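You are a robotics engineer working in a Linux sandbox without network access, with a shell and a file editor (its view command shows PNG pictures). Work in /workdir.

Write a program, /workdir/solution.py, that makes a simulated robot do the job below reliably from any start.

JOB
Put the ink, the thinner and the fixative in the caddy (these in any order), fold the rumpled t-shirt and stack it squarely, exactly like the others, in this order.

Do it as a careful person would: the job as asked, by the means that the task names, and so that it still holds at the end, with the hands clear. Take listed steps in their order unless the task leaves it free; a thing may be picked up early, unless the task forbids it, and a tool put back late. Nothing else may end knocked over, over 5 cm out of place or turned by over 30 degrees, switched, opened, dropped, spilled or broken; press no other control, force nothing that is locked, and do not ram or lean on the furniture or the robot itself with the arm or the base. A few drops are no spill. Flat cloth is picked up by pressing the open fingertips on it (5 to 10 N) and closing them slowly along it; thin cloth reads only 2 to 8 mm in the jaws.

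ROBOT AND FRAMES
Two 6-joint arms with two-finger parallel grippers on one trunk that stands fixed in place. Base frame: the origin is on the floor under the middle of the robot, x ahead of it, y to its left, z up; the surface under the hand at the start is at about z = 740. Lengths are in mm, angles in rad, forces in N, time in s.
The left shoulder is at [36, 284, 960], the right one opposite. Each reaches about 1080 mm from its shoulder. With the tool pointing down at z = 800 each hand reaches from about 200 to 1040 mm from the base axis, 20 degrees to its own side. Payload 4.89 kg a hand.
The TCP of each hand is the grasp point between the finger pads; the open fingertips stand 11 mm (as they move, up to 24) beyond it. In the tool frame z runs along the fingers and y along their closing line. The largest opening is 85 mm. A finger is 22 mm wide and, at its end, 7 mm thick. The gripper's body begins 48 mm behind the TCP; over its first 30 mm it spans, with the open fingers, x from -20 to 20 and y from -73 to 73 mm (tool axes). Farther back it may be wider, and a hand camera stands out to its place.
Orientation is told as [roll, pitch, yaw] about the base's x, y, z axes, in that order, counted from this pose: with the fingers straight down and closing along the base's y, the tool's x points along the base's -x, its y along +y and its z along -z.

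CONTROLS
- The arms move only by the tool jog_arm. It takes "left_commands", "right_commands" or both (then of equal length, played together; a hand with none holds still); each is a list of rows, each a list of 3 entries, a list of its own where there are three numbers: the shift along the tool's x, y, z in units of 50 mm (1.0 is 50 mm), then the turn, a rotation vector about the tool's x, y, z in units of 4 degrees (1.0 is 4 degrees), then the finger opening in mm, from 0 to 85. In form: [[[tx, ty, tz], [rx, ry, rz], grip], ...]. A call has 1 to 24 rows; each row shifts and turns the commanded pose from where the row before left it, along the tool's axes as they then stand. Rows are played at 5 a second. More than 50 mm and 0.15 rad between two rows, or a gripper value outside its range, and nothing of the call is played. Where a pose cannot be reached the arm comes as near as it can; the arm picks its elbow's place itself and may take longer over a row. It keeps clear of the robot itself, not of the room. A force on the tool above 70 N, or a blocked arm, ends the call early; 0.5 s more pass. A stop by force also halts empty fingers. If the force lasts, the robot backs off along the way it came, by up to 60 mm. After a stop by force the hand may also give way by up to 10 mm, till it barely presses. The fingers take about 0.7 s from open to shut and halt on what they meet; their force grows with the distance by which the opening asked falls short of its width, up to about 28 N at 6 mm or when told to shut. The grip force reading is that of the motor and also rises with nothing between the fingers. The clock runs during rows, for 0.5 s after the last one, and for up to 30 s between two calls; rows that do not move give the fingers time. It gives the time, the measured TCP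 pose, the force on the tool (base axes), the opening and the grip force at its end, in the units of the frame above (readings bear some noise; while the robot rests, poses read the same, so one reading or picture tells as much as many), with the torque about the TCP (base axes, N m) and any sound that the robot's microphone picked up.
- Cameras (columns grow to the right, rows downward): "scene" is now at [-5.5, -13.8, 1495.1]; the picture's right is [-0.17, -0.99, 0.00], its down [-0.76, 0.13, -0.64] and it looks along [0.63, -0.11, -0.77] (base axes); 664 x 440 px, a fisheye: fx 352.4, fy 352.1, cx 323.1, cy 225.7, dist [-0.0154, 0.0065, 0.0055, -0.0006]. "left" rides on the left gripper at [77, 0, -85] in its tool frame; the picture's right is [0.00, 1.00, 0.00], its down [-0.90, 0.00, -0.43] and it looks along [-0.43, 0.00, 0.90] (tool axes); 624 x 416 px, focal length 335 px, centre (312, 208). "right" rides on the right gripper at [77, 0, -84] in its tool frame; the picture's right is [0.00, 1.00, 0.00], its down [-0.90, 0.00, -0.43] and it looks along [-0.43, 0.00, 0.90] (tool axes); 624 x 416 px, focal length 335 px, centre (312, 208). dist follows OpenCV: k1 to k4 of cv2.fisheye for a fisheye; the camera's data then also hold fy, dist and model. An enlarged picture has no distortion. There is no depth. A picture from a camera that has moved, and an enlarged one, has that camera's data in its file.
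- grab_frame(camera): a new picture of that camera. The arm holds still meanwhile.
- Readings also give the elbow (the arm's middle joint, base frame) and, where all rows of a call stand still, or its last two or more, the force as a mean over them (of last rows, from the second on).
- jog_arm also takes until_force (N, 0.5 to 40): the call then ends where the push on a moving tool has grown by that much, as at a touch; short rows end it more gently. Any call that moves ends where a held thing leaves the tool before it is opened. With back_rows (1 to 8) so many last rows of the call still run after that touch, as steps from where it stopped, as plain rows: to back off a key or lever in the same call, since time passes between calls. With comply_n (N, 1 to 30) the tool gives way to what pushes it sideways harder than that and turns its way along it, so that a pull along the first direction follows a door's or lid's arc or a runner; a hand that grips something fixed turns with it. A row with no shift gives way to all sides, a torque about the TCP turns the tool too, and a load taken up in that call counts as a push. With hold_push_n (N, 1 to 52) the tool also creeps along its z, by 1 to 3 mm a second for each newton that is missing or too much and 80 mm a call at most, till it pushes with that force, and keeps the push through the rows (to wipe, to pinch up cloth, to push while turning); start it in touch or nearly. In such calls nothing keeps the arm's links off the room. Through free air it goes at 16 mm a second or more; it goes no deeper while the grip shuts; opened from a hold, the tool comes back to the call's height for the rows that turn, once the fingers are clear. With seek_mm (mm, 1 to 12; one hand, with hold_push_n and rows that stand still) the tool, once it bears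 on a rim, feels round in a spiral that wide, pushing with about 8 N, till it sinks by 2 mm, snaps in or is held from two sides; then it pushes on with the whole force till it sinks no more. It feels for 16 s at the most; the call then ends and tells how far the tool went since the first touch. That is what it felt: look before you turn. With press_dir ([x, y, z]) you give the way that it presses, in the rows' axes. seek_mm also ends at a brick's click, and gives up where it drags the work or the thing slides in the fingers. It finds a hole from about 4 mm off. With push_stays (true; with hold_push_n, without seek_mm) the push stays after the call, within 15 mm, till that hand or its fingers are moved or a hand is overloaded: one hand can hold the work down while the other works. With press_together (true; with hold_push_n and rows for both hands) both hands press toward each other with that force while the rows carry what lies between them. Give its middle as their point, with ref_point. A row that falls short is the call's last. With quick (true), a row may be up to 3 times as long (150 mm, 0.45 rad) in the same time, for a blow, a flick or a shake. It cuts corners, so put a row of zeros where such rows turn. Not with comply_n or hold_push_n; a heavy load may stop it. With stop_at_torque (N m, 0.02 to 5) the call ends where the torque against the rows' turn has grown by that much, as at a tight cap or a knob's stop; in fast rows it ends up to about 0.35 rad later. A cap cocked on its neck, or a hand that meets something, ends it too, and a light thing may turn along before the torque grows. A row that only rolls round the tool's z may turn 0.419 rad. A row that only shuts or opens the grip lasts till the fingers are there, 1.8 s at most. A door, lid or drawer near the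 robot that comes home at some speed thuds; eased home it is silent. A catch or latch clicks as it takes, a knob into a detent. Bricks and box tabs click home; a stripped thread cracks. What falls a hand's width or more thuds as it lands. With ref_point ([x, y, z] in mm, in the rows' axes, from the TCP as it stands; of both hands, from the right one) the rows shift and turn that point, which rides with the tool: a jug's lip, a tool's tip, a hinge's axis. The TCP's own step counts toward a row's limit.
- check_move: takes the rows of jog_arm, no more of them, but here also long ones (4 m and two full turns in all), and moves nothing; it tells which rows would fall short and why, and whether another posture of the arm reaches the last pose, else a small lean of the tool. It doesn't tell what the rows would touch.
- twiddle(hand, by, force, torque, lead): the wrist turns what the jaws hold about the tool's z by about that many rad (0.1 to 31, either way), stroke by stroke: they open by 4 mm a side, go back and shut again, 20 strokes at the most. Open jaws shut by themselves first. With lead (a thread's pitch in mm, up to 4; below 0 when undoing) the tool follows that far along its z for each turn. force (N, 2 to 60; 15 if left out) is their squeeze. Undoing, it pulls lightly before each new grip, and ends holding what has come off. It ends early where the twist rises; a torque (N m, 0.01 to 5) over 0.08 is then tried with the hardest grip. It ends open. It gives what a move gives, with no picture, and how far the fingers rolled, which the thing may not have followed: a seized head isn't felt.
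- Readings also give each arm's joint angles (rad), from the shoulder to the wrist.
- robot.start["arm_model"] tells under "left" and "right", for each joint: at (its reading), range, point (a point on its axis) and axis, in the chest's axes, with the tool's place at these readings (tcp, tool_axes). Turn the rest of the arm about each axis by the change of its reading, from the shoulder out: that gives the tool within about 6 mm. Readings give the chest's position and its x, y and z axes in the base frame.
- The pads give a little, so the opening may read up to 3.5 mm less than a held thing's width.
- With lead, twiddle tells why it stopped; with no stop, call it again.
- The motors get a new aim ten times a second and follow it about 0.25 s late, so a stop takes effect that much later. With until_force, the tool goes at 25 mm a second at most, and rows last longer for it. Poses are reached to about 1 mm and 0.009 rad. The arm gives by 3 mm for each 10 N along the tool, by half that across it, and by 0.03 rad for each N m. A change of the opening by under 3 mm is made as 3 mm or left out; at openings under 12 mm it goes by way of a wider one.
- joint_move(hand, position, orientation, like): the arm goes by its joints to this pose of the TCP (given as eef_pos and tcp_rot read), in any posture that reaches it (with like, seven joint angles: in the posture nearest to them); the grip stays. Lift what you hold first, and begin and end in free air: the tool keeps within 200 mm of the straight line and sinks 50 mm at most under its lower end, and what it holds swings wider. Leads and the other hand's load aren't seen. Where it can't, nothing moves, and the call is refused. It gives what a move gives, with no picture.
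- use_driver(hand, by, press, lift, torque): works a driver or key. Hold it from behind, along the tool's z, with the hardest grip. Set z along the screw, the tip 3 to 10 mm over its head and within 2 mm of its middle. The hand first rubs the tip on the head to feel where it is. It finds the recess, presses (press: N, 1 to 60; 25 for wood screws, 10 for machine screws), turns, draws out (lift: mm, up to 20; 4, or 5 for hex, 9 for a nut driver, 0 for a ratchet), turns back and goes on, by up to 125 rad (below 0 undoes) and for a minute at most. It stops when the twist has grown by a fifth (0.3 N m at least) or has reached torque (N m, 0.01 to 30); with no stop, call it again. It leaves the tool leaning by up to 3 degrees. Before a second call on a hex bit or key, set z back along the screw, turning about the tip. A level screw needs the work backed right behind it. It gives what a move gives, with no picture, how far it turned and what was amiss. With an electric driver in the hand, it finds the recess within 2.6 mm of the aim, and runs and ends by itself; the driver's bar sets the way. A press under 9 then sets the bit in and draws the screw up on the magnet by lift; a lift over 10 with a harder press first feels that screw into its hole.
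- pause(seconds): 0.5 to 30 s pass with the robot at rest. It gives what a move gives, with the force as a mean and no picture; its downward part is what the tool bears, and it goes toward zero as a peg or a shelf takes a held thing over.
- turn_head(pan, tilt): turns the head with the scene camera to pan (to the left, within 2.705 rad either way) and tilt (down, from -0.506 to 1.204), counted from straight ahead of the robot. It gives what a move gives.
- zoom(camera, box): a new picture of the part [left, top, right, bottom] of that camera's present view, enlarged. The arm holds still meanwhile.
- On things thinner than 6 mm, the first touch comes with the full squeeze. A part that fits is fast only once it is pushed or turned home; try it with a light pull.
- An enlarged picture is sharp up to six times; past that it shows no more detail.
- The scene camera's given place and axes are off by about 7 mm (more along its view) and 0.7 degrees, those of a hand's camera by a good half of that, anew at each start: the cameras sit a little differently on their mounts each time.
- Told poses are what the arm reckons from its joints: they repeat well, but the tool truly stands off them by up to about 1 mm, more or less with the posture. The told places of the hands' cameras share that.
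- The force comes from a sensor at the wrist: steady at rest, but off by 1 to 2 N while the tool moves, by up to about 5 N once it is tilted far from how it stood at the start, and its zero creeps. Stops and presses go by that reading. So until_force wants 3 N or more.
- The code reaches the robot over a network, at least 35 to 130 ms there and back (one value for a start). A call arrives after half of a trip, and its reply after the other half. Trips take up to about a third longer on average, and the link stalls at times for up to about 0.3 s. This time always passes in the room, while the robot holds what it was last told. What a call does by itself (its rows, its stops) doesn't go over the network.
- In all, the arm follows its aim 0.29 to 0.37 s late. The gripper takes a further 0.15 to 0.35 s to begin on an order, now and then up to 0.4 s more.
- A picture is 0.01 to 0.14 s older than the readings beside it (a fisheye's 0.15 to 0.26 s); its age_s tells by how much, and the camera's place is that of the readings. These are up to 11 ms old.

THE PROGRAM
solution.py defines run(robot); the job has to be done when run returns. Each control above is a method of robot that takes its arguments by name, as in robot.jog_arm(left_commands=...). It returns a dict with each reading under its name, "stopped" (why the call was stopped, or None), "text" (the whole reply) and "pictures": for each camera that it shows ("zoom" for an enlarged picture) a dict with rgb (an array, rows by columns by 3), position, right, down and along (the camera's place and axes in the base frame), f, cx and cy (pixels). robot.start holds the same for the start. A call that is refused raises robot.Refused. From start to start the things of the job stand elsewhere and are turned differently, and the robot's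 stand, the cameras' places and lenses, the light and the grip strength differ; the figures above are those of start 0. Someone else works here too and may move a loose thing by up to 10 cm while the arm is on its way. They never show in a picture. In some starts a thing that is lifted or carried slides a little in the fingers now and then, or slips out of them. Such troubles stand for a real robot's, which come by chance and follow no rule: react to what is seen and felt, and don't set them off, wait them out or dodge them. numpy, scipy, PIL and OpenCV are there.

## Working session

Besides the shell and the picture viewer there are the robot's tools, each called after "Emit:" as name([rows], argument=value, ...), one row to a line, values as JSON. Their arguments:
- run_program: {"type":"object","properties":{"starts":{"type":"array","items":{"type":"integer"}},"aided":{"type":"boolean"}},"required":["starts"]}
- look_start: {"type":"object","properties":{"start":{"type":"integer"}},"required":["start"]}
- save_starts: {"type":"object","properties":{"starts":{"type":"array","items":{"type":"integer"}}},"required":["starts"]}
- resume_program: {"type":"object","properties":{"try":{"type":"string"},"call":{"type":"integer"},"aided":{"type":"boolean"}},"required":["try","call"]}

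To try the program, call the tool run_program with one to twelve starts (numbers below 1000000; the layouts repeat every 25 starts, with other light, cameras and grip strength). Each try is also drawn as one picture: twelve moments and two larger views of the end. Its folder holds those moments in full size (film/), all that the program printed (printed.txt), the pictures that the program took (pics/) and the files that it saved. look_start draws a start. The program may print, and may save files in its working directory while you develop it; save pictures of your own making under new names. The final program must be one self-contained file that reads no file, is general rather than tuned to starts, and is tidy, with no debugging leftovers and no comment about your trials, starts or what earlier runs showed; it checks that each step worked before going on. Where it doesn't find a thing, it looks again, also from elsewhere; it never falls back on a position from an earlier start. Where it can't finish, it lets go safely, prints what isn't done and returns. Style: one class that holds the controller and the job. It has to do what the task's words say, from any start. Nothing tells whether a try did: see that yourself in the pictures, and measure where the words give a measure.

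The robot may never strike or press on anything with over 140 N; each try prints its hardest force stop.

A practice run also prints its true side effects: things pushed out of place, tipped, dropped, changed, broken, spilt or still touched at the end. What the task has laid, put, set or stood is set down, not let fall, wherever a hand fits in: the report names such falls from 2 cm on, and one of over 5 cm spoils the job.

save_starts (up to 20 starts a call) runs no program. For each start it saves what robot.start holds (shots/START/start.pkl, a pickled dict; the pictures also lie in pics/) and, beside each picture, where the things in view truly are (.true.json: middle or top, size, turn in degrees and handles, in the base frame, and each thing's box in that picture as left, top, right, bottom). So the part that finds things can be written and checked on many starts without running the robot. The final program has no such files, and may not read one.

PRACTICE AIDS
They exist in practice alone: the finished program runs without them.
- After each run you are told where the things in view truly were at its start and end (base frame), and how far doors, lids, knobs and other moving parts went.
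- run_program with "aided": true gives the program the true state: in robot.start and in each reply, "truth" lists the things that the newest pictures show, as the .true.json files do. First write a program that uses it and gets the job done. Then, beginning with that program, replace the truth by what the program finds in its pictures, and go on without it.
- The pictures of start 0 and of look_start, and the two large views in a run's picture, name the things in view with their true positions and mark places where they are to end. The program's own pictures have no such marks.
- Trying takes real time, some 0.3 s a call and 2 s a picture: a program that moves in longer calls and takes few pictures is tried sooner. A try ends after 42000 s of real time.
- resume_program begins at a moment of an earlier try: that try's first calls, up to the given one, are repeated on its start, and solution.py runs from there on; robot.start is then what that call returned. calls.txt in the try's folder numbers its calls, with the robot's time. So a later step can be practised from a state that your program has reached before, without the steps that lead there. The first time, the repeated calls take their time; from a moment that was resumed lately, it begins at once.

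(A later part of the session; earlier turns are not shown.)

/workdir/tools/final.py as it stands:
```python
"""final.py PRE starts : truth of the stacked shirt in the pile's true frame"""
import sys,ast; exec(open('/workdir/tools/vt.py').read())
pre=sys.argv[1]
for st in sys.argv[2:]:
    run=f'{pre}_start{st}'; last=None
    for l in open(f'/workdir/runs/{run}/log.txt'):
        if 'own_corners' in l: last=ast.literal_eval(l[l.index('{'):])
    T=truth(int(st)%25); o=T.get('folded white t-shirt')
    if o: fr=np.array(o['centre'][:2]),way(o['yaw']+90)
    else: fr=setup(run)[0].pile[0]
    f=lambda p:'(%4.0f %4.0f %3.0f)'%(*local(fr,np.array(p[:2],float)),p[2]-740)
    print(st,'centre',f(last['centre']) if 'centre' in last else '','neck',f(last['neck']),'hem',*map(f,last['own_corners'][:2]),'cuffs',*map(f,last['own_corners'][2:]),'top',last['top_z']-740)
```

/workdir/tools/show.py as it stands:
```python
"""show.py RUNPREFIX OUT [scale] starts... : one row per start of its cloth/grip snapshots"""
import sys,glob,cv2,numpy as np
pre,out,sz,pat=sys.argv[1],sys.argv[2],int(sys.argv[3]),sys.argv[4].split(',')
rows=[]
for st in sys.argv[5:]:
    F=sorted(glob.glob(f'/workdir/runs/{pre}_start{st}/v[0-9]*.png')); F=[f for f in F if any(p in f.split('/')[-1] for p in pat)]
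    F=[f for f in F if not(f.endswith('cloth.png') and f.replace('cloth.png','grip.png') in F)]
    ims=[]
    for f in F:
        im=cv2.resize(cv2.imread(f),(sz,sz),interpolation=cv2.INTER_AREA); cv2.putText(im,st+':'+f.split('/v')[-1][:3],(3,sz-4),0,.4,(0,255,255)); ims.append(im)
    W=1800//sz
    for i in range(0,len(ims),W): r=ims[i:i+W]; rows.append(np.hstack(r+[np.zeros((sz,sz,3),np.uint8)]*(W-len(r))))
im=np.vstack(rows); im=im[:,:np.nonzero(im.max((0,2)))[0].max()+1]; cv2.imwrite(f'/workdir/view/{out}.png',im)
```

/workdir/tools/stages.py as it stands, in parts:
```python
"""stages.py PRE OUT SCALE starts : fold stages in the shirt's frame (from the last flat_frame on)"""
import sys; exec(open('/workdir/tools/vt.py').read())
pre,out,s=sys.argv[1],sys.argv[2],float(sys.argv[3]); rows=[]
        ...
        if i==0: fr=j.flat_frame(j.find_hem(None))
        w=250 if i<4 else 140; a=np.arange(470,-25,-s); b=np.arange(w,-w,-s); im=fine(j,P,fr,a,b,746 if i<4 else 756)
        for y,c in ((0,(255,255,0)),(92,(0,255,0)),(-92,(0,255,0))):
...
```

View /workdir/view/s1.png

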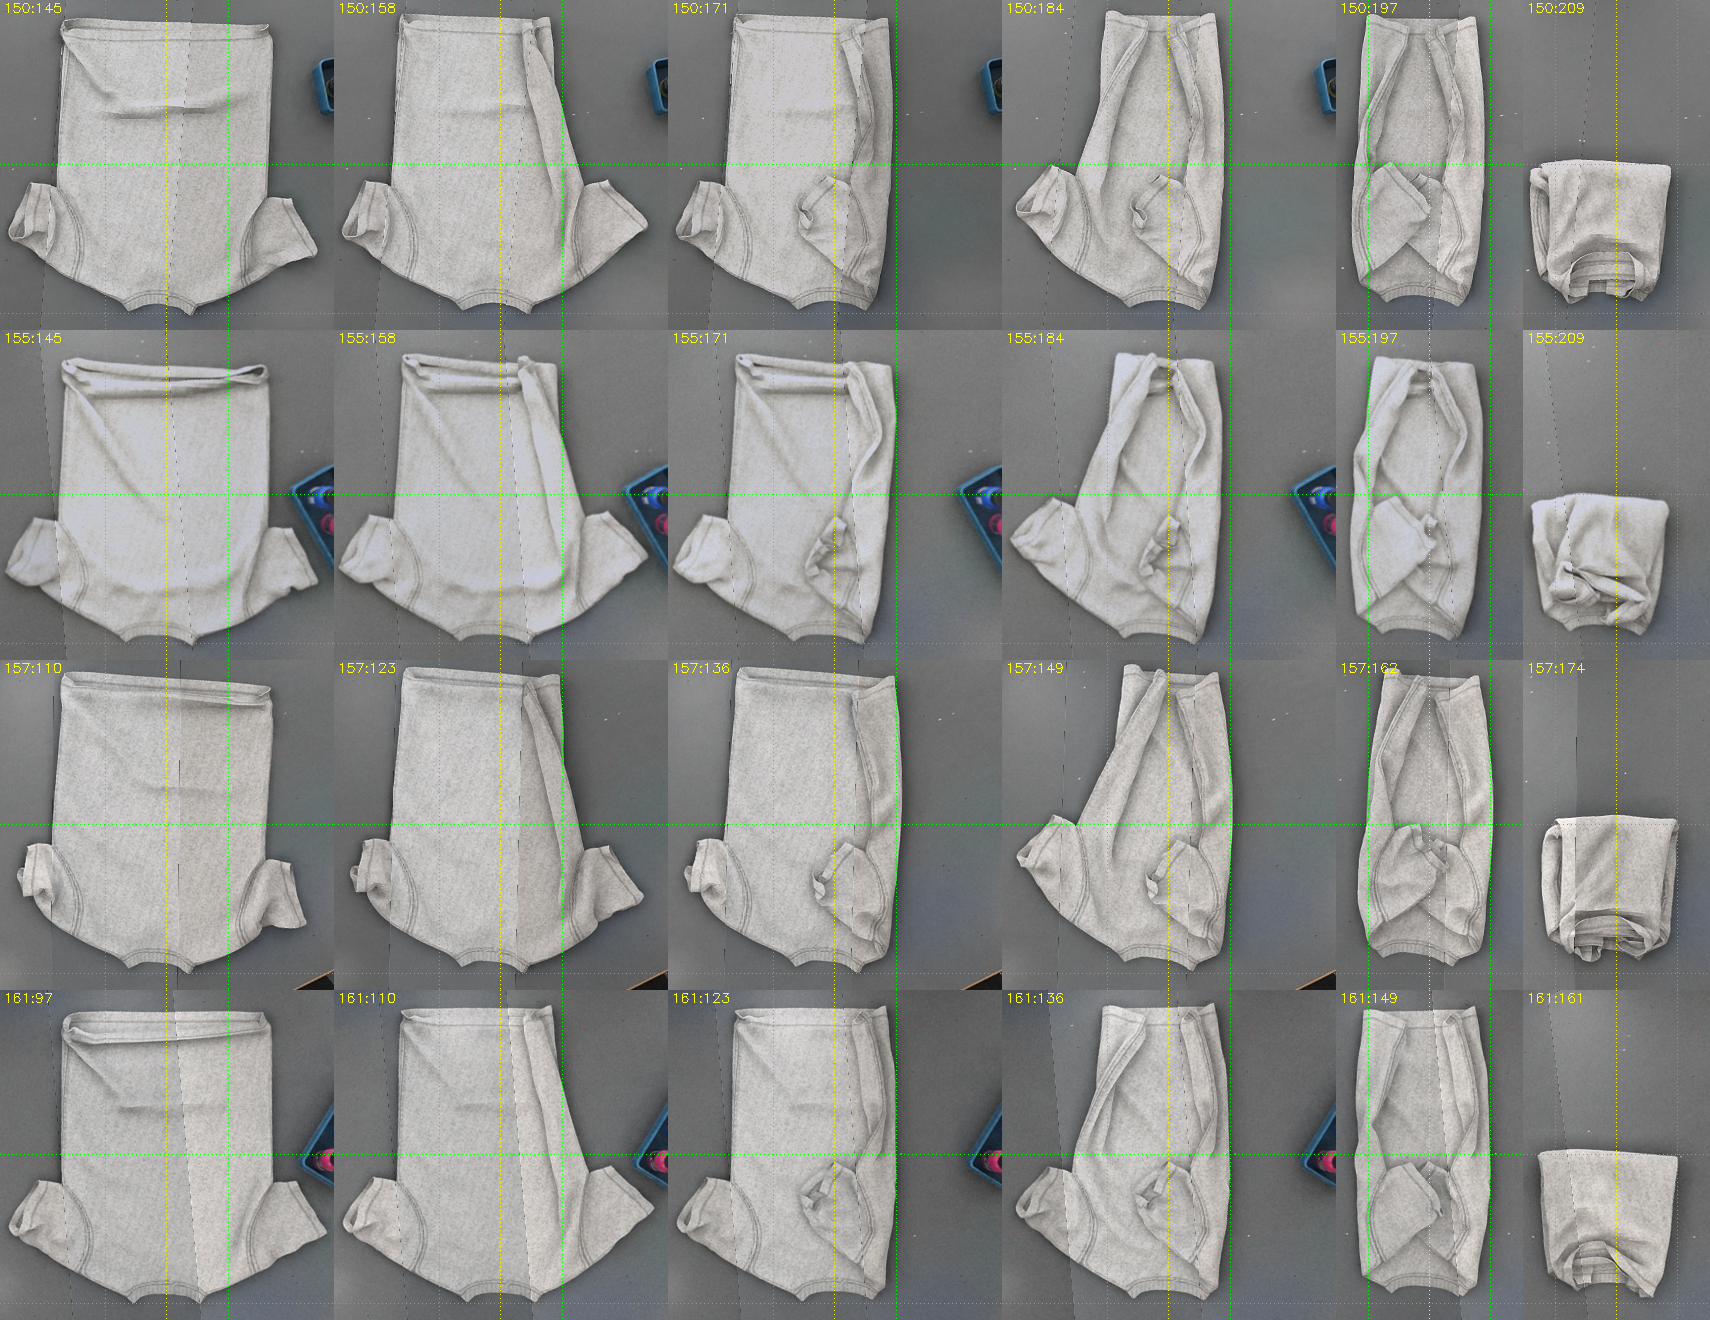

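View /workdir/view/s2.png

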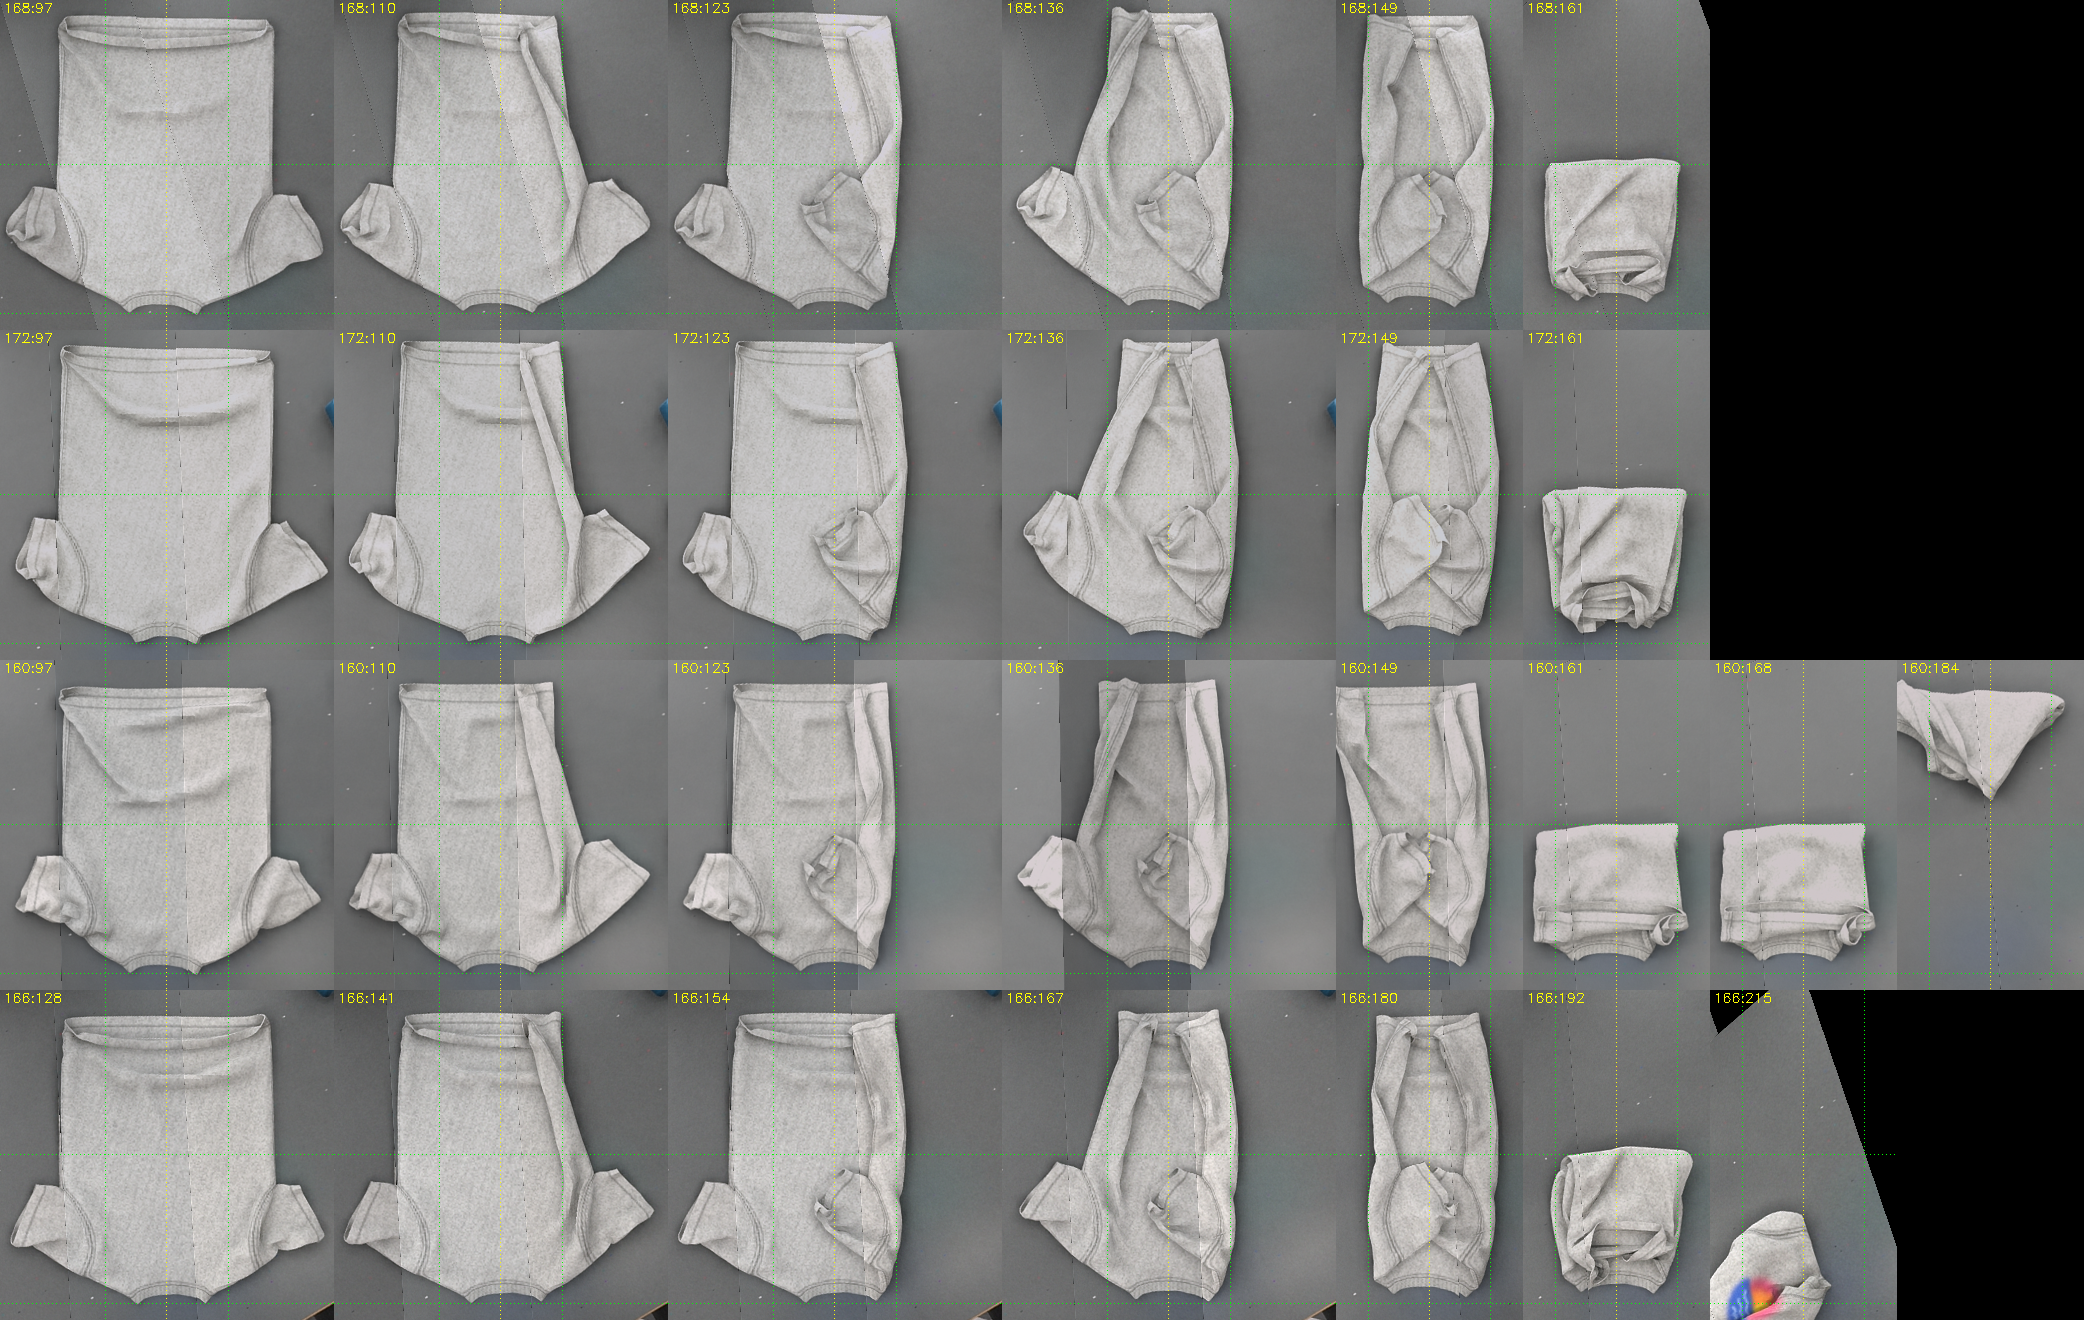

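```bash
cd /workdir && sed -i 's/w=250 if i<4 else 140/w=250 if i<int(os.environ.get("WIDE",4)) else 140/; s/^import sys;/import sys,os;/' tools/stages.py && WIDE=2 python3 tools/stages.py 014 s3 1.7 100 101 106 107 111 113 122 2>&1 | tail -3; python3 tools/ends.py 014 e14 100 101 106 107 110 111 113 122; python3 tools/final.py 014 100 101 105 106 107 110 111 113 122; grep -n "^VARIANTS" -A6 runs/sol_014.py | cut -c1-400; sed -n '/def mirrored/,/def end_corners/p' /tmp/src_014/4_shirt.py
```

```text
100 centre (  -0   -3  56) neck ( 115   -3  41) hem (  92   23  45) (  96  -53  46) cuffs (  18   28  56) (  21  -25  60) top 82
101 centre ( -13    5  57) neck ( 112    7  43) hem (  62   73  45) (  62  -43  66) cuffs (  26   13  63) (  -8  -40  56) top 87
105 centre (  -6   -4  55) neck ( 107  -43  43) hem (  90  100  59) (  93  -58  45) cuffs (   7   38  65) (  25   48  64) top 83
106 centre ( -10    4  56) neck ( 109   11  43) hem (  84   45  47) (  74  -28  55) cuffs (   5   32  64) (   9   -9  50) top 80
107 centre (  -5    0  57) neck ( 112    8  43) hem (  89   81  43) (  70  -37  45) cuffs (  62   19  60) (  16  -40  64) top 78
110 centre (  -3   -1  54) neck ( 114   -6  43) hem (  69  110   3) (  89  -45  49) cuffs (  32   18  62) (  19   -9  54) top 90
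111 centre ( -21   -3  56) neck (  94    1  43) hem (  54   35  53) (  62  -43  57) cuffs (   6  -48  56) (  -8   -4  51) top 83
113 centre (   0   -3  58) neck ( 124  -10  32) hem (  53   58  46) (  60  -47  53) cuffs (  54   27  58) (  43   -6  54) top 82
122 centre (   5    6  52) neck ( 124    3  21) hem (  76  117   7) (  74  -60  46) cuffs (  42   29  57) (  42  -36  56) top 84
1350:VARIANTS = {6: dict(ORDER=-1), 7: dict(ROLL=0.0), 10: dict(ROLL=0.0), 11: dict(ORDER=-1), 18: dict(MOST_HANDS=1), 22: dict(ROLL=0.0)}
1351-STACK_TOLERANCE = 999
1352-def run(robot):
1353-    c = [o["centre"][:2] for o in robot.start.get("truth") or [] if o["name"] == "caddy"]
1354-    if c:
1355-        layout = int(np.argmin(length(np.array(CADDIES) - c[0]))); globals().update(VARIANTS.get(layout, {})); say("layout", layout, VARIANTS.get(layout))
1356-    p = Proxy(robot); j = p.job = Dev(p)
```

View /workdir/view/s3.png

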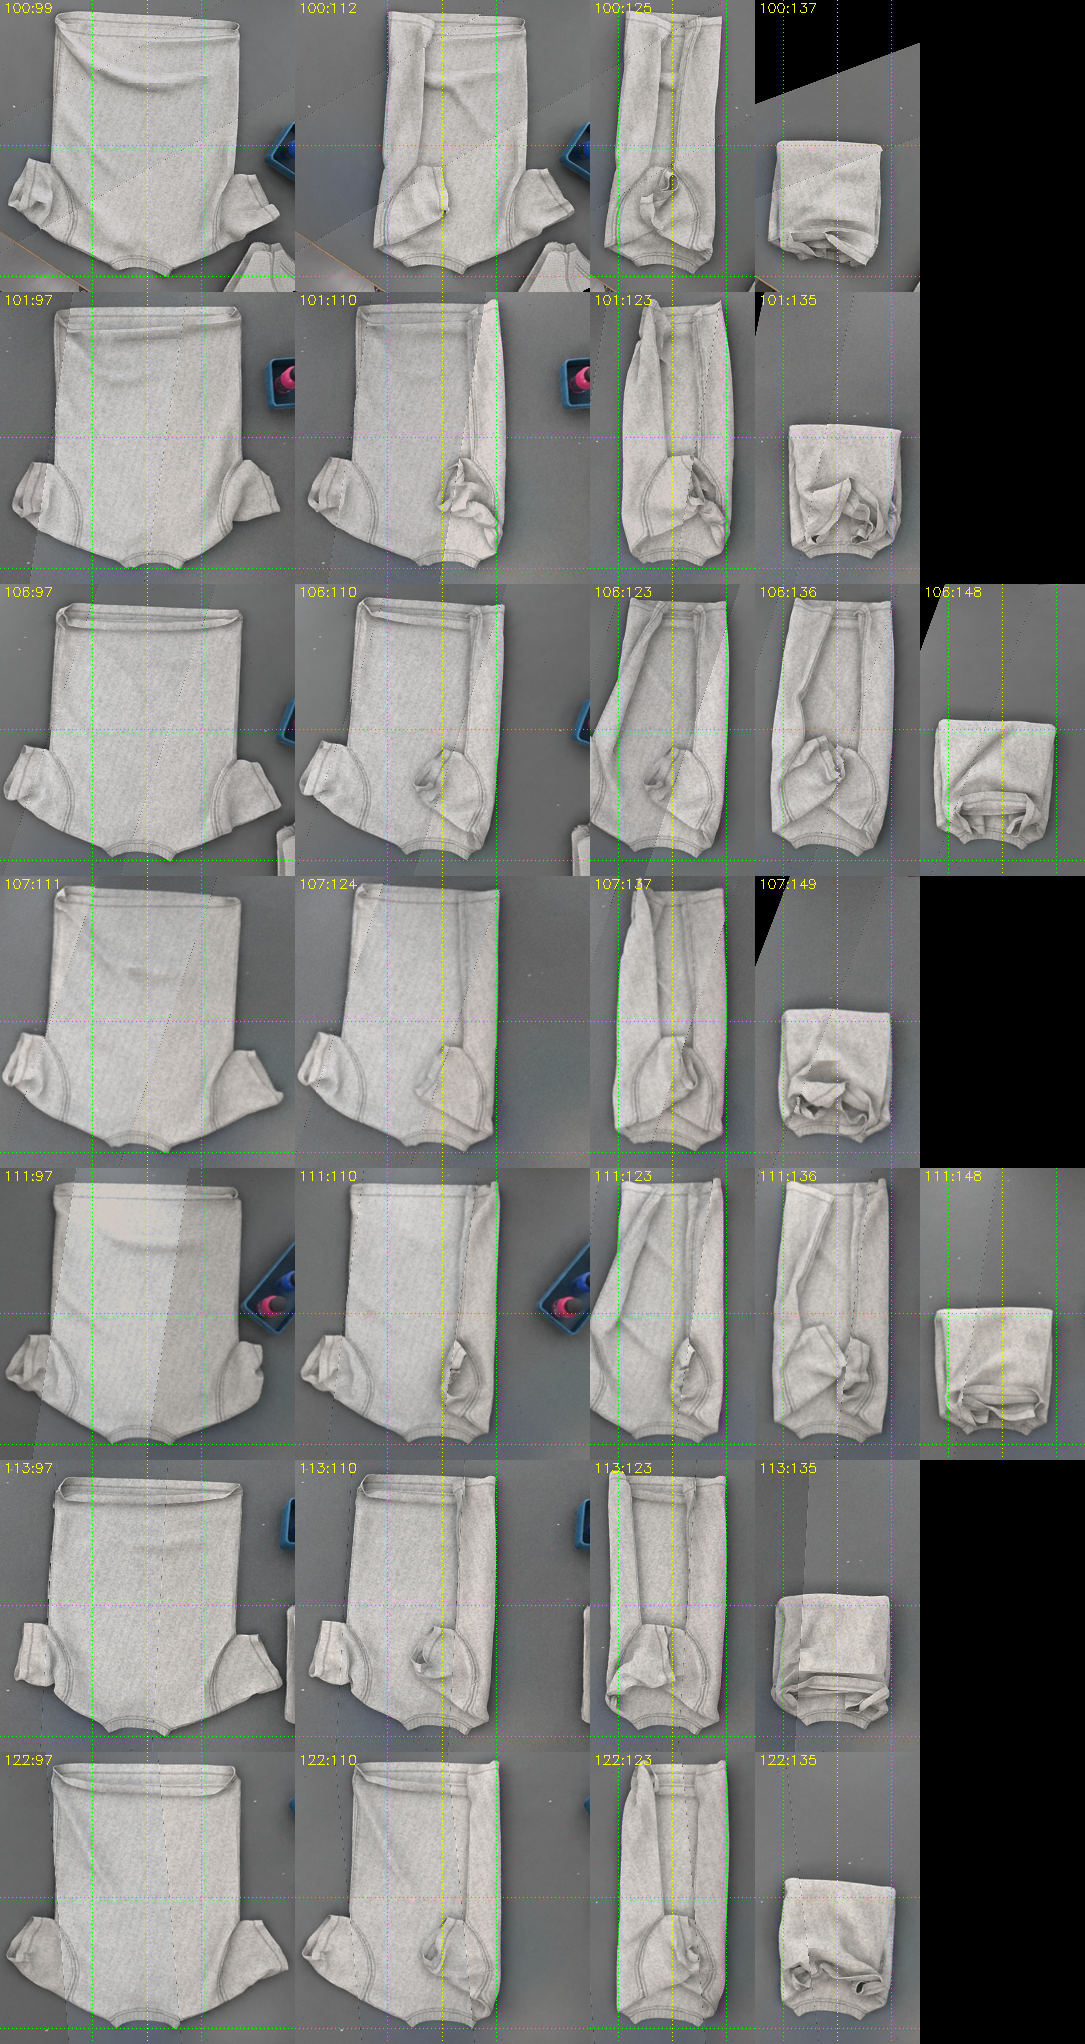

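View /workdir/view/e14.png

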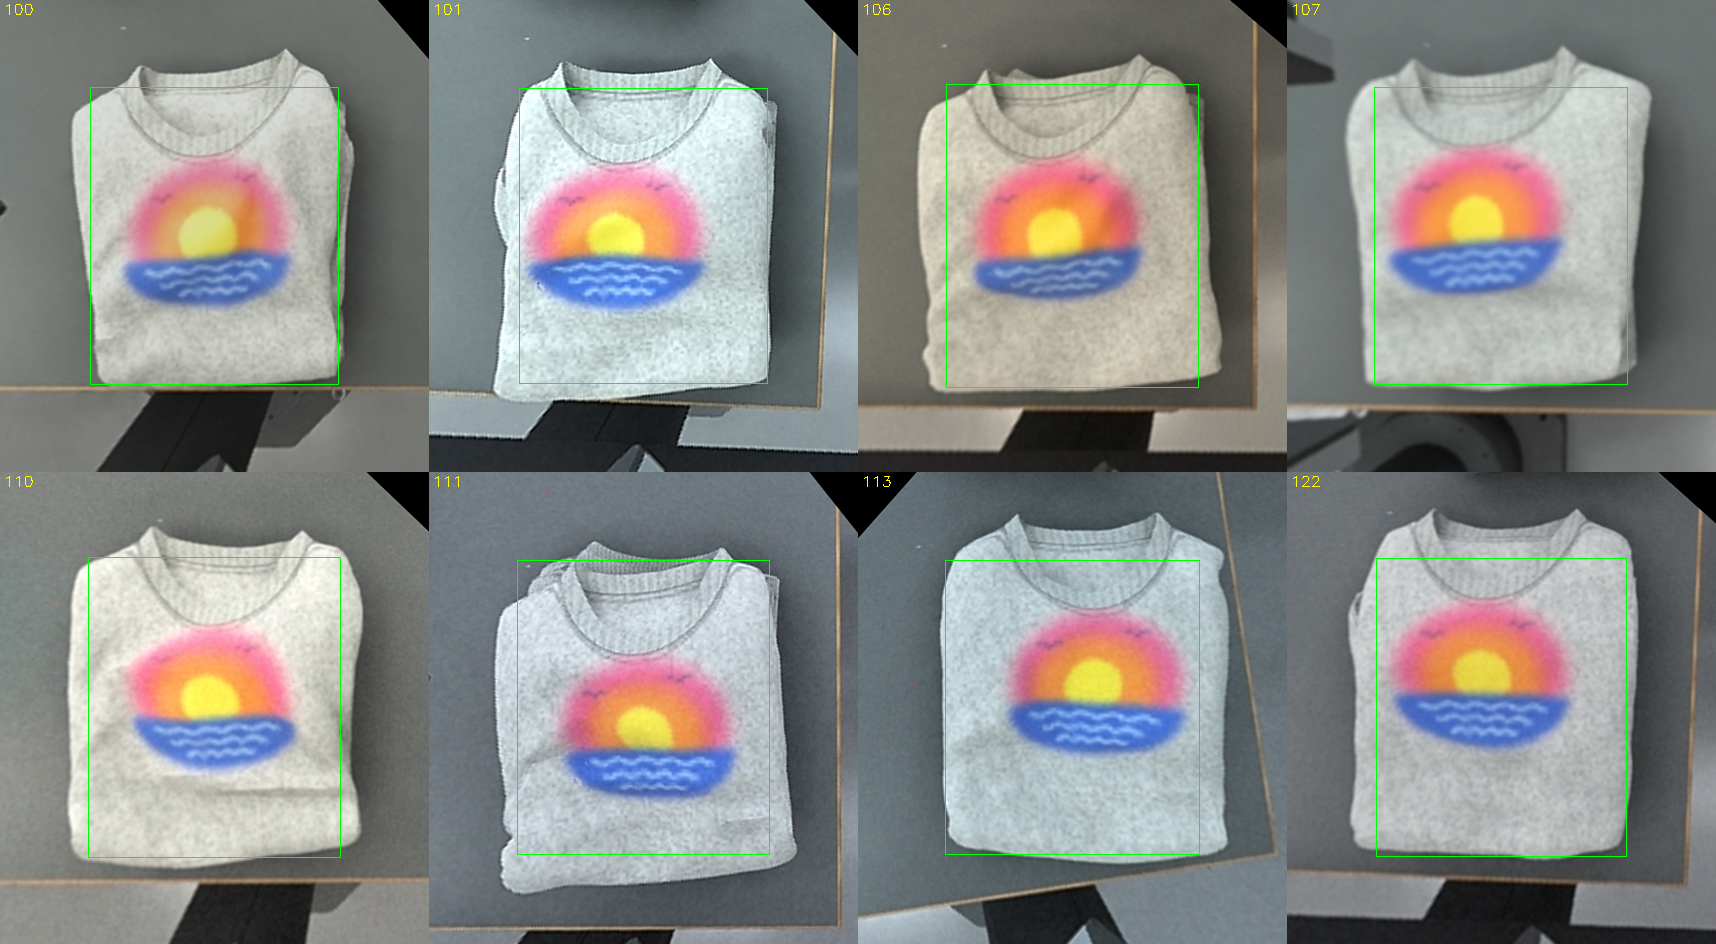

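```bash
cd /workdir && sed -n '/folding and stacking/,/def stack_fault/p' /tmp/src_014/4_shirt.py; grep -n "FOLDED_LENGTH, \|ROLL\|ORDER\|MOST_HANDS\|ONE_HAND" /tmp/src_014/1_motion.py; sed -n '/def fold_place/,/def sleeves_place/p' /tmp/src_014/4_shirt.py
```

```text
    # ---------------------------------------------------------------- folding and stacking

    def collar_lane(self, frame):
        """How far the collar's middle, between its two tips, lies to the left of the frame's axis."""
        along, across = local(frame, self.cloth)
        lanes = np.arange(-90, 91, 2.0)
        rim = np.array([along[np.abs(across - lane) < 2].min(initial=along.min() + 45) for lane in lanes])
        tips = np.minimum(rim[:-10] + rim[10:] - 2 * rim[5:-5], 12)
        return lanes[29:-29][ndimage.gaussian_filter1d(tips[:-48] + tips[48:], 1.5).argmax()]

    def fold_side(self, frame, side, limit, other_half):
        """Folds one side in, sleeve and hem together if both hands can, till nothing lies much beyond the limit.

        The other edge is this far from the middle at the hem. Gives the frame in which the shirt then lies.
        """
        for _ in range(5):
            collar = place(frame, local(frame, self.cloth)[0].min(), self.collar_lane(frame))
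            frame = collar, unit(place(frame, 400, self.edges(frame, 400)[int(side < 0)] + side * other_half) - collar)
            along, across = local(frame, self.cloth)
            across = across * side
            starts, goals = [], []
            for part, scores, crease, slack in ((along < 260, across - 0.35 * np.abs(along - 125), limit, 24),
                                                (along > 330, across + along, HEM_HALF_WIDTH, 18))[::ORDER]:
                if (across[part] > crease + 30).any():
                    starts.append(self.grip_point(scores - 1000 * ~part, left_of(frame[1])))
                    station, offset = local(frame, starts[-1])
                    goals.append(place(frame, station, side * (2 * crease + slack) - offset))
            if not starts:
                return frame
            plans = [self.arcs(dict(zip(hands, starts)), dict(zip(hands, goals)), 16 + roll / 5, roll)
                     for count in range(min(len(starts), MOST_HANDS), 0, -1) for roll in (ROLL, ROLL / 2)
                     for hands in itertools.permutations(SIDE, count)]
            tracks = self.grasp(plans, yaw=bearing(frame[1]), mirrored=True)
            self.carry(tracks, 30, needs_all=False)
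            self.let_go(tracks)
            self.look_at_shirt(place(frame, 220), height=10)
        raise RuntimeError("a side doesn't stay folded")

    def fold_sides(self, frame):
        """Folds the flat shirt to a strip; gives the strip's frame."""
        first = -1 if length(place(frame, 220, -150)) < length(place(frame, 220, 150)) else 1
        frame = self.fold_side(frame, first, FOLDED_HALF_WIDTH, np.ptp(self.edges(frame, 400)) / 2)
        excess = first * self.edges(frame, 120)[int(first > 0)] - FOLDED_HALF_WIDTH
        frame = self.fold_side(frame, -first, FOLDED_HALF_WIDTH - np.clip(0.4 * excess, -6, 6), HEM_HALF_WIDTH)
        frame = self.centred(frame, 90, 50)
        along, across = local(frame, self.cloth)
        if np.abs(across).max() > FOLDED_HALF_WIDTH + 30 or along.max() < 400:
            raise RuntimeError("the sides aren't folded straight")
        return frame

    def end_corners(self, frame, inset, margin):
        """Places for the two hands just inside the corners of a strip's far end, and the strip's length."""
        along, across = local(frame, self.cloth)
        end = np.median([along[np.abs(across - lane) < 5].max(initial=0) for lane in np.linspace(-60, 60, 7)])
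        edges = self.edges(frame, end - 32)
        return {"left": place(frame, end - inset, edges[1] - margin),
                "right": place(frame, end - inset, edges[0] + margin)}, end

    def fold_hem(self, frame):
        """Folds the hem up to the collar; gives the packet's frame."""
        starts, end = self.end_corners(frame, 28, 20)
        station = 2 * FOLDED_LENGTH - (end - 28) + 33
        goals = {hand: place(frame, station, local(frame, start)[1]) for hand, start in starts.items()}
        plans = [self.arcs(starts, goals, 29 + roll / 5, roll) for roll in (ROLL, ROLL / 2, 0)]
        self.carry(self.grasp(plans, (22, 30), press=True, mirrored=True), 30)
        self.let_go(SIDE)
        self.look_at_shirt(place(frame, 115), NARROW, height=16)
        frame = self.centred(frame, 70, 35)
        along, across = local(frame, self.cloth)
        if np.abs(across).max() > FOLDED_HALF_WIDTH + 30 or abs(along.max() - FOLDED_LENGTH) > 35:
            raise RuntimeError("the hem isn't folded straight")
        return frame

    def stack(self, frame):
        """Lifts the packet by its fold and lays it, face up, on the pile."""
        starts, end = self.end_corners(frame, 22, 24)
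        self.measure_pile()
        pile, top, hang = self.pile[0], TABLE + 40, end - 25
        centre, span = (starts["left"] + starts["right"]) / 2, length(starts["left"] - starts["right"])
        aside = local(frame, centre)[1]
        angle, pile_angle = bearing(frame[1]) + 90, bearing(pile[1]) + 90
        last = 46 - end / 2
        raised = [*centre - 0.8 * hang * frame[1], top + hang + 20, angle]
        waypoints = [self.abreast(centre - back * frame[1], TABLE + height, angle, span)
                     for back, height in ((0, 0), (15, 50))]
        waypoints += self.swing([*centre, TABLE, angle], raised, span)
        waypoints += self.swing(raised, [*place(pile, last + hang + 40, aside), top + hang + 50, pile_angle], span)
        lowering = [self.abreast(place(pile, last + short, aside), top + height, pile_angle, span)
                    for short, height in ((hang + 30, hang), (25, 45), (0, 28))]
        tracks = self.grasp([waypoints + lowering], (18, 26), opening=50, press=True, mirrored=True)
        self.carry({hand: track[:-3] for hand, track in tracks.items()})
        self.carry({hand: track[-3:] for hand, track in tracks.items()}, 30)
        self.let_go(SIDE, 34)

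    def stack_fault(self):
34:ONE_HAND_COST = 25.0
35:ROLL = 35.0
36:ORDER, MOST_HANDS = 1, 2
40:FOLDED_LENGTH, FOLDED_HALF_WIDTH, HEM_HALF_WIDTH = 223.0, 93.0, 88.0
276:                cost = sum(choice["cost"] for choice in chosen) + ONE_HAND_COST * (len(options[0]) - len(chosen))
    def fold_place(self, angles=range(-90, 31, 5)):
        """Where the shirt is to lie flat, from its collar toward its hem."""
        stages = [((0, 24), [self.level((-54, 145, 540), (428, 145, 7))]),
                  ((22, 30), [self.level((417, 72, 0), (62, 72, 27))])]
        for side in (1, -1):
            flap = [((120, side * sleeve, TABLE + height), (430, side * hem, TABLE + height))
                    for sleeve, hem, height in ((208, 140, 0), (150, 115, 65), (-10, 43, 14))]
            stages.append(((0, 24), [[dict(zip(SIDE, at[::order])) for at in flap] for order in (1, -1)]))
        return self.work_place([(-25, 55), *SHIRT], stages, angles)

    def sleeves_place(self):
```

```bash
cd /workdir && for s in 100 101 105 106 107 110 111 113 122; do echo "== $s $(grep flat_frame runs/014_start$s/log.txt | tail -1)"; sed -n '/flat_frame ((/,$p' runs/014_start$s/log.txt | grep -E "^   room|fold_side/carry|fold_hem/carry" | sed 's/array//g; s/F\[[^]]*\]//g; s/fold_sides\///' | cut -c1-190 | tail -n +2| head -9; done
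```

```text
== 100    flat_frame (([324.6,  70.6]), ([0.8, 0.5]))
104 t=206.3 r=2474 fold_side/carry n11  | l [ 662  355  763  -18   30 -125]  w3.2 g25 | r [425 142 764 -18  30  55]  w3.2 g26   
   room 31 {'right': ([535., -40., 740.,   0.,  -0.,  -8.,   0.]), 'left': ([753., 204., 740.,   0.,  -0.,  32.,   0.])}
117 t=234.9 r=2991 fold_side/carry n13  | l [720 256 760   9 -15   2]  w3.6 g24 | r [413 153 760   9 -15  43]  w4.0 g6   
   room 36 {'left': ([647., 356., 740.,  11., -19., -60.,   0.]), 'right': ([709., 247., 740., -11.,  19., 120.,   0.])}
131 t=264.2 r=3528 fold_hem/carry n16  | l [348 185 773  20  -7 -60]  w3.6 g24 | r [411  77 773   4  28 120]  w4.9 g25   
   room 32 {'left': ([462., 256., 740.,   9., -16., -61.,   0.]), 'right': ([525., 143., 740.,  -9.,  16., -61.,   0.])}
== 101    flat_frame (([332.9, 271.9]), ([ 1. , -0.2]))
102 t=192.1 r=2355 fold_side/carry n10  | l [448 227 763  -8 -34 -32]  w2.4 g39 | r [743 114 763   9 -25 -32]  w2.4 g39   
   room 44 {'left': ([505., 451., 740.,   0.,   0., -15.,   0.]), 'right': ([788., 295., 740.,   0.,   0.,  25.,   0.])}
115 t=217.5 r=2688 fold_side/carry n14  | l [443 216 764   9  34  12]  w3.6 g39 | r [763 200 763   9  34 -29]  w2.9 g32   
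   room 35 {'left': ([ 752.,  205.,  740.,   -6.,  -21., -106.,    0.]), 'right': ([723., 101., 740.,   6.,  21.,  74.,   0.])}
129 t=248.5 r=3417 fold_hem/carry n18  | l [ 414  300  775   15  -28 -106]  w2.9 g39 | r [385 197 776  40  12  74]  w2.4 g39 gap43  
   room 41 {'left': ([ 564.,  280.,  740.,   -4.,  -18., -103.,    0.]), 'right': ([ 531.,  139.,  740.,    4.,   18., -103.,    0.])}
== 105    flat_frame (([570.7,  39.3]), ([ 1. , -0.1]))
105 t=218.3 r=2612 fold_side/carry n14  | l [689  50 759  -3 -17 -40]  w3.5 g31 | r [991 -75 760  26 -11 -39]  w3.1 g31 gap58  
   room 29 {'left': ([717., 181., 740.,   0.,   0.,  -6.,   0.])}
118 t=242.4 r=2944 fold_side/carry n8  | l [705  69 763   4  35  -6]  w3.1 g31   
   room 16 {'left': ([1005.,   71.,  740.,   -4.,  -22.,  -65.,    0.]), 'right': ([978., -84., 740.,   4.,  22.,  80.,   0.])}
132 t=270.1 r=3444 fold_hem/carry n18  | l [ 649  131  769   -3  -22 -134]  w2.3 g30 | r [623 -22 768   4  21  80]  w2.7 g32   
   room 61 {'left': ([ 803.,  104.,  740.,   -4.,  -18., -102.,    0.]), 'right': ([771., -47., 740.,   4.,  18.,  78.,   0.])}
== 106    flat_frame (([389.6, 243.6]), ([1., 0.]))
102 t=212.2 r=2550 fold_side/carry n14  | l [497 264 763  -1 -35 -27]  w2.8 g29 | r [810 192 764  33 -15 -27]  w2.8 g29   
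   room 49 {'left': ([821., 377., 740.,   0.,   0.,  -3.,   0.])}
115 t=240.8 r=2970 fold_side/carry n8  | l [815 282 764   2  35  -3]  w3.5 g24   
   room 49 {'left': ([546., 461., 740.,   0.,   0.,  -2.,   0.])}
128 t=262.6 r=3299 fold_side/carry n11  | l [539 251 763   1  35  -2]  w2.8 g28   
   room 50 {'left': ([807., 310., 740.,  -1., -22., -93.,   0.]), 'right': ([799., 179., 740.,   1.,  22.,  87.,   0.])}
142 t=295.3 r=3898 fold_hem/carry n16  | l [486 328 776  32 -24 -93]  w4.0 g29 | r [477 198 776  36  20  86]  w3.2 g28   
   room 48 {'left': ([611., 338., 740.,  -1., -18., -92.,   0.]), 'right': ([605., 180., 740.,   1.,  18., -92.,   0.])}
== 107    flat_frame (([469. ,  91.5]), ([ 1. , -0.2]))
116 t=205.8 r=2654 fold_side/carry n14  | l [581  97 756   0   0 -41]  w2.4 g22 | r [876 -50 757   0   0 -41]  w2.4 g22   
   room 38 {'left': ([654., 288., 740.,   0.,   0., -16.,   0.]), 'right': ([933., 121., 740.,   0.,   0.,  14.,   0.])}
129 t=232.5 r=3118 fold_side/carry n14  | l [587  52 756   0   0  12]  w2.8 g22 | r [909  36 756  11   4 -18]  w2.8 g22   
   room 53 {'left': ([ 891.,   52.,  740.,   -6.,  -21., -105.,    0.]), 'right': ([860., -66., 740.,   6.,  21.,  75.,   0.])}
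143 t=260.3 r=3601 fold_hem/carry n16  | l [ 558  138  769   -5  -21 -105]  w3.2 g22 | r [527  22 770   5  21  75]  w3.2 g22   
   room 61 {'left': ([ 704.,  116.,  740.,   -4.,  -17., -104.,    0.]), 'right': ([668., -22., 740.,   4.,  17.,  76.,   0.])}
== 110    flat_frame (([357.2, 356. ]), ([ 0.8, -0.6]))
117 t=228.4 r=2499 fold_side/carry n14  | l [459 303 755   0   0 -64]  w2.5 g24 | r [671  63 757   0   0 -64]  w3.6 g24   
   room 60 {'left': ([588., 462., 740.,   0.,   0., -35.,   0.]), 'right': ([781., 214., 740.,   0.,   0.,   5.,   0.])}
130 t=257.0 r=2938 fold_side/carry n12  | l [458 275 755   0   0  -3]  w2.9 g25 | r [747 166 757   0   0 -43]  w2.2 g25   
   room 41 {'left': ([ 742.,  198.,  740.,  -12.,  -19., -123.,    0.]), 'right': ([659.,  70., 740.,  12.,  19.,  57.,   0.])}
144 t=283.3 r=3419 fold_hem/carry n16  | l [ 470  374  770  -12  -18 -123]  w3.2 g25 | r [387 245 771  12  19  57]  w4.3 g16   
   room 34 {'left': ([ 575.,  301.,  740.,  -10.,  -15., -124.,    0.]), 'right': ([490., 175., 740.,  10.,  15.,  56.,   0.])}
== 111    flat_frame (([308.9, 359.1]), ([1., 0.]))
102 t=199.7 r=2390 fold_side/carry n10  | l [429 352 763   0 -35 -18]  w3.1 g26 | r [742 312 763  40  -2 -18]  w2.4 g24   
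   room 49 {'left': ([739., 512., 740.,   0.,   0.,  -1.,   0.])}
115 t=224.2 r=2623 fold_side/carry n8  | l [737 402 763   1  35  -1]  w3.1 g26   
   room 49 {'left': ([459., 582., 740.,  -0.,   0.,   0.,   0.])}
128 t=245.2 r=2912 fold_side/carry n11  | l [461 368 763   0  35   1]  w2.7 g26   
   room 52 {'left': ([724., 442., 740.,  -0., -22., -90.,   0.]), 'right': ([724., 304., 740.,   0.,  22.,  90.,   0.])}
142 t=272.8 r=3395 fold_hem/carry n16  | l [388 445 774  17 -22 -90]  w4.4 g17 | r [387 307 772  18  22  90]  w2.4 g26 gap56  
   room 15 {'left': ([520., 458., 740.,   0., -18., -88.,   0.]), 'right': ([525., 304., 740.,  -0.,  18., -88.,   0.])}
== 113    flat_frame (([338.2, 342.9]), ([ 1. , -0.1]))
102 t=220.6 r=2625 fold_side/carry n11  | l [461 340 762  -6 -35 -34]  w3.6 g8 | r [753 230 763  26 -12 -34]  w2.8 g17   
   room 49 {'left': ([507., 527., 740.,   0.,   0., -10.,   0.])}
115 t=245.0 r=2901 fold_side/carry n10  | l [474 347 763   6  34 -10]  w2.4 g22   
   room 50 {'left': ([764., 374., 740.,  -3., -22., -99.,   0.]), 'right': ([739., 215., 740.,   3.,  22., -99.,   0.])}
129 t=272.3 r=3420 fold_hem/carry n16  | l [431 425 771  14 -25 -99]  w4.8 g22 | r [406 269 771  21  19 -99]  w4.4 g22   
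   room 40 {'left': ([ 571.,  395.,  740.,   -3.,  -18., -100.,    0.]), 'right': ([545., 247., 740.,   3.,  18.,  80.,   0.])}
== 122    flat_frame (([333. , 358.7]), ([ 0.9, -0.4]))
102 t=205.0 r=3292 fold_side/carry n14  | l [444 332 756   0   0 -51]  w2.4 g31 | r [719 136 756   0   0 -52]  w1.6 g30   
   room 32 {'left': ([540., 516., 740.,   0.,   0., -24.,   0.]), 'right': ([789., 315., 740.,   0.,   0.,  26.,   0.])}
115 t=231.3 r=3607 fold_side/carry n14  | l [439 292 756   0   0   3]  w2.9 g31 | r [752 230 757   7   5 -46]  w2.4 g31   
   room 41 {'left': ([ 744.,  236.,  740.,  -10.,  -20., -116.,    0.]), 'right': ([ 693.,  130.,  740.,   10.,   20., -116.,    0.])}
129 t=263.1 r=4213 fold_hem/carry n17  | l [ 423  390  767   -9  -20 -116]  w1.9 g31 | r [ 373  284  768   10   20 -113]  w1.9 g31 gap40  
   room 49 {'left': ([ 574.,  334.,  740.,   -8.,  -16., -115.,    0.]), 'right': ([514., 205., 740.,   8.,  16.,  65.,   0.])}
```

```bash
cd /workdir && python3 tools/show.py 016 a 200 cloth,grip 152 163 171 173
```

```text
(no output)
```

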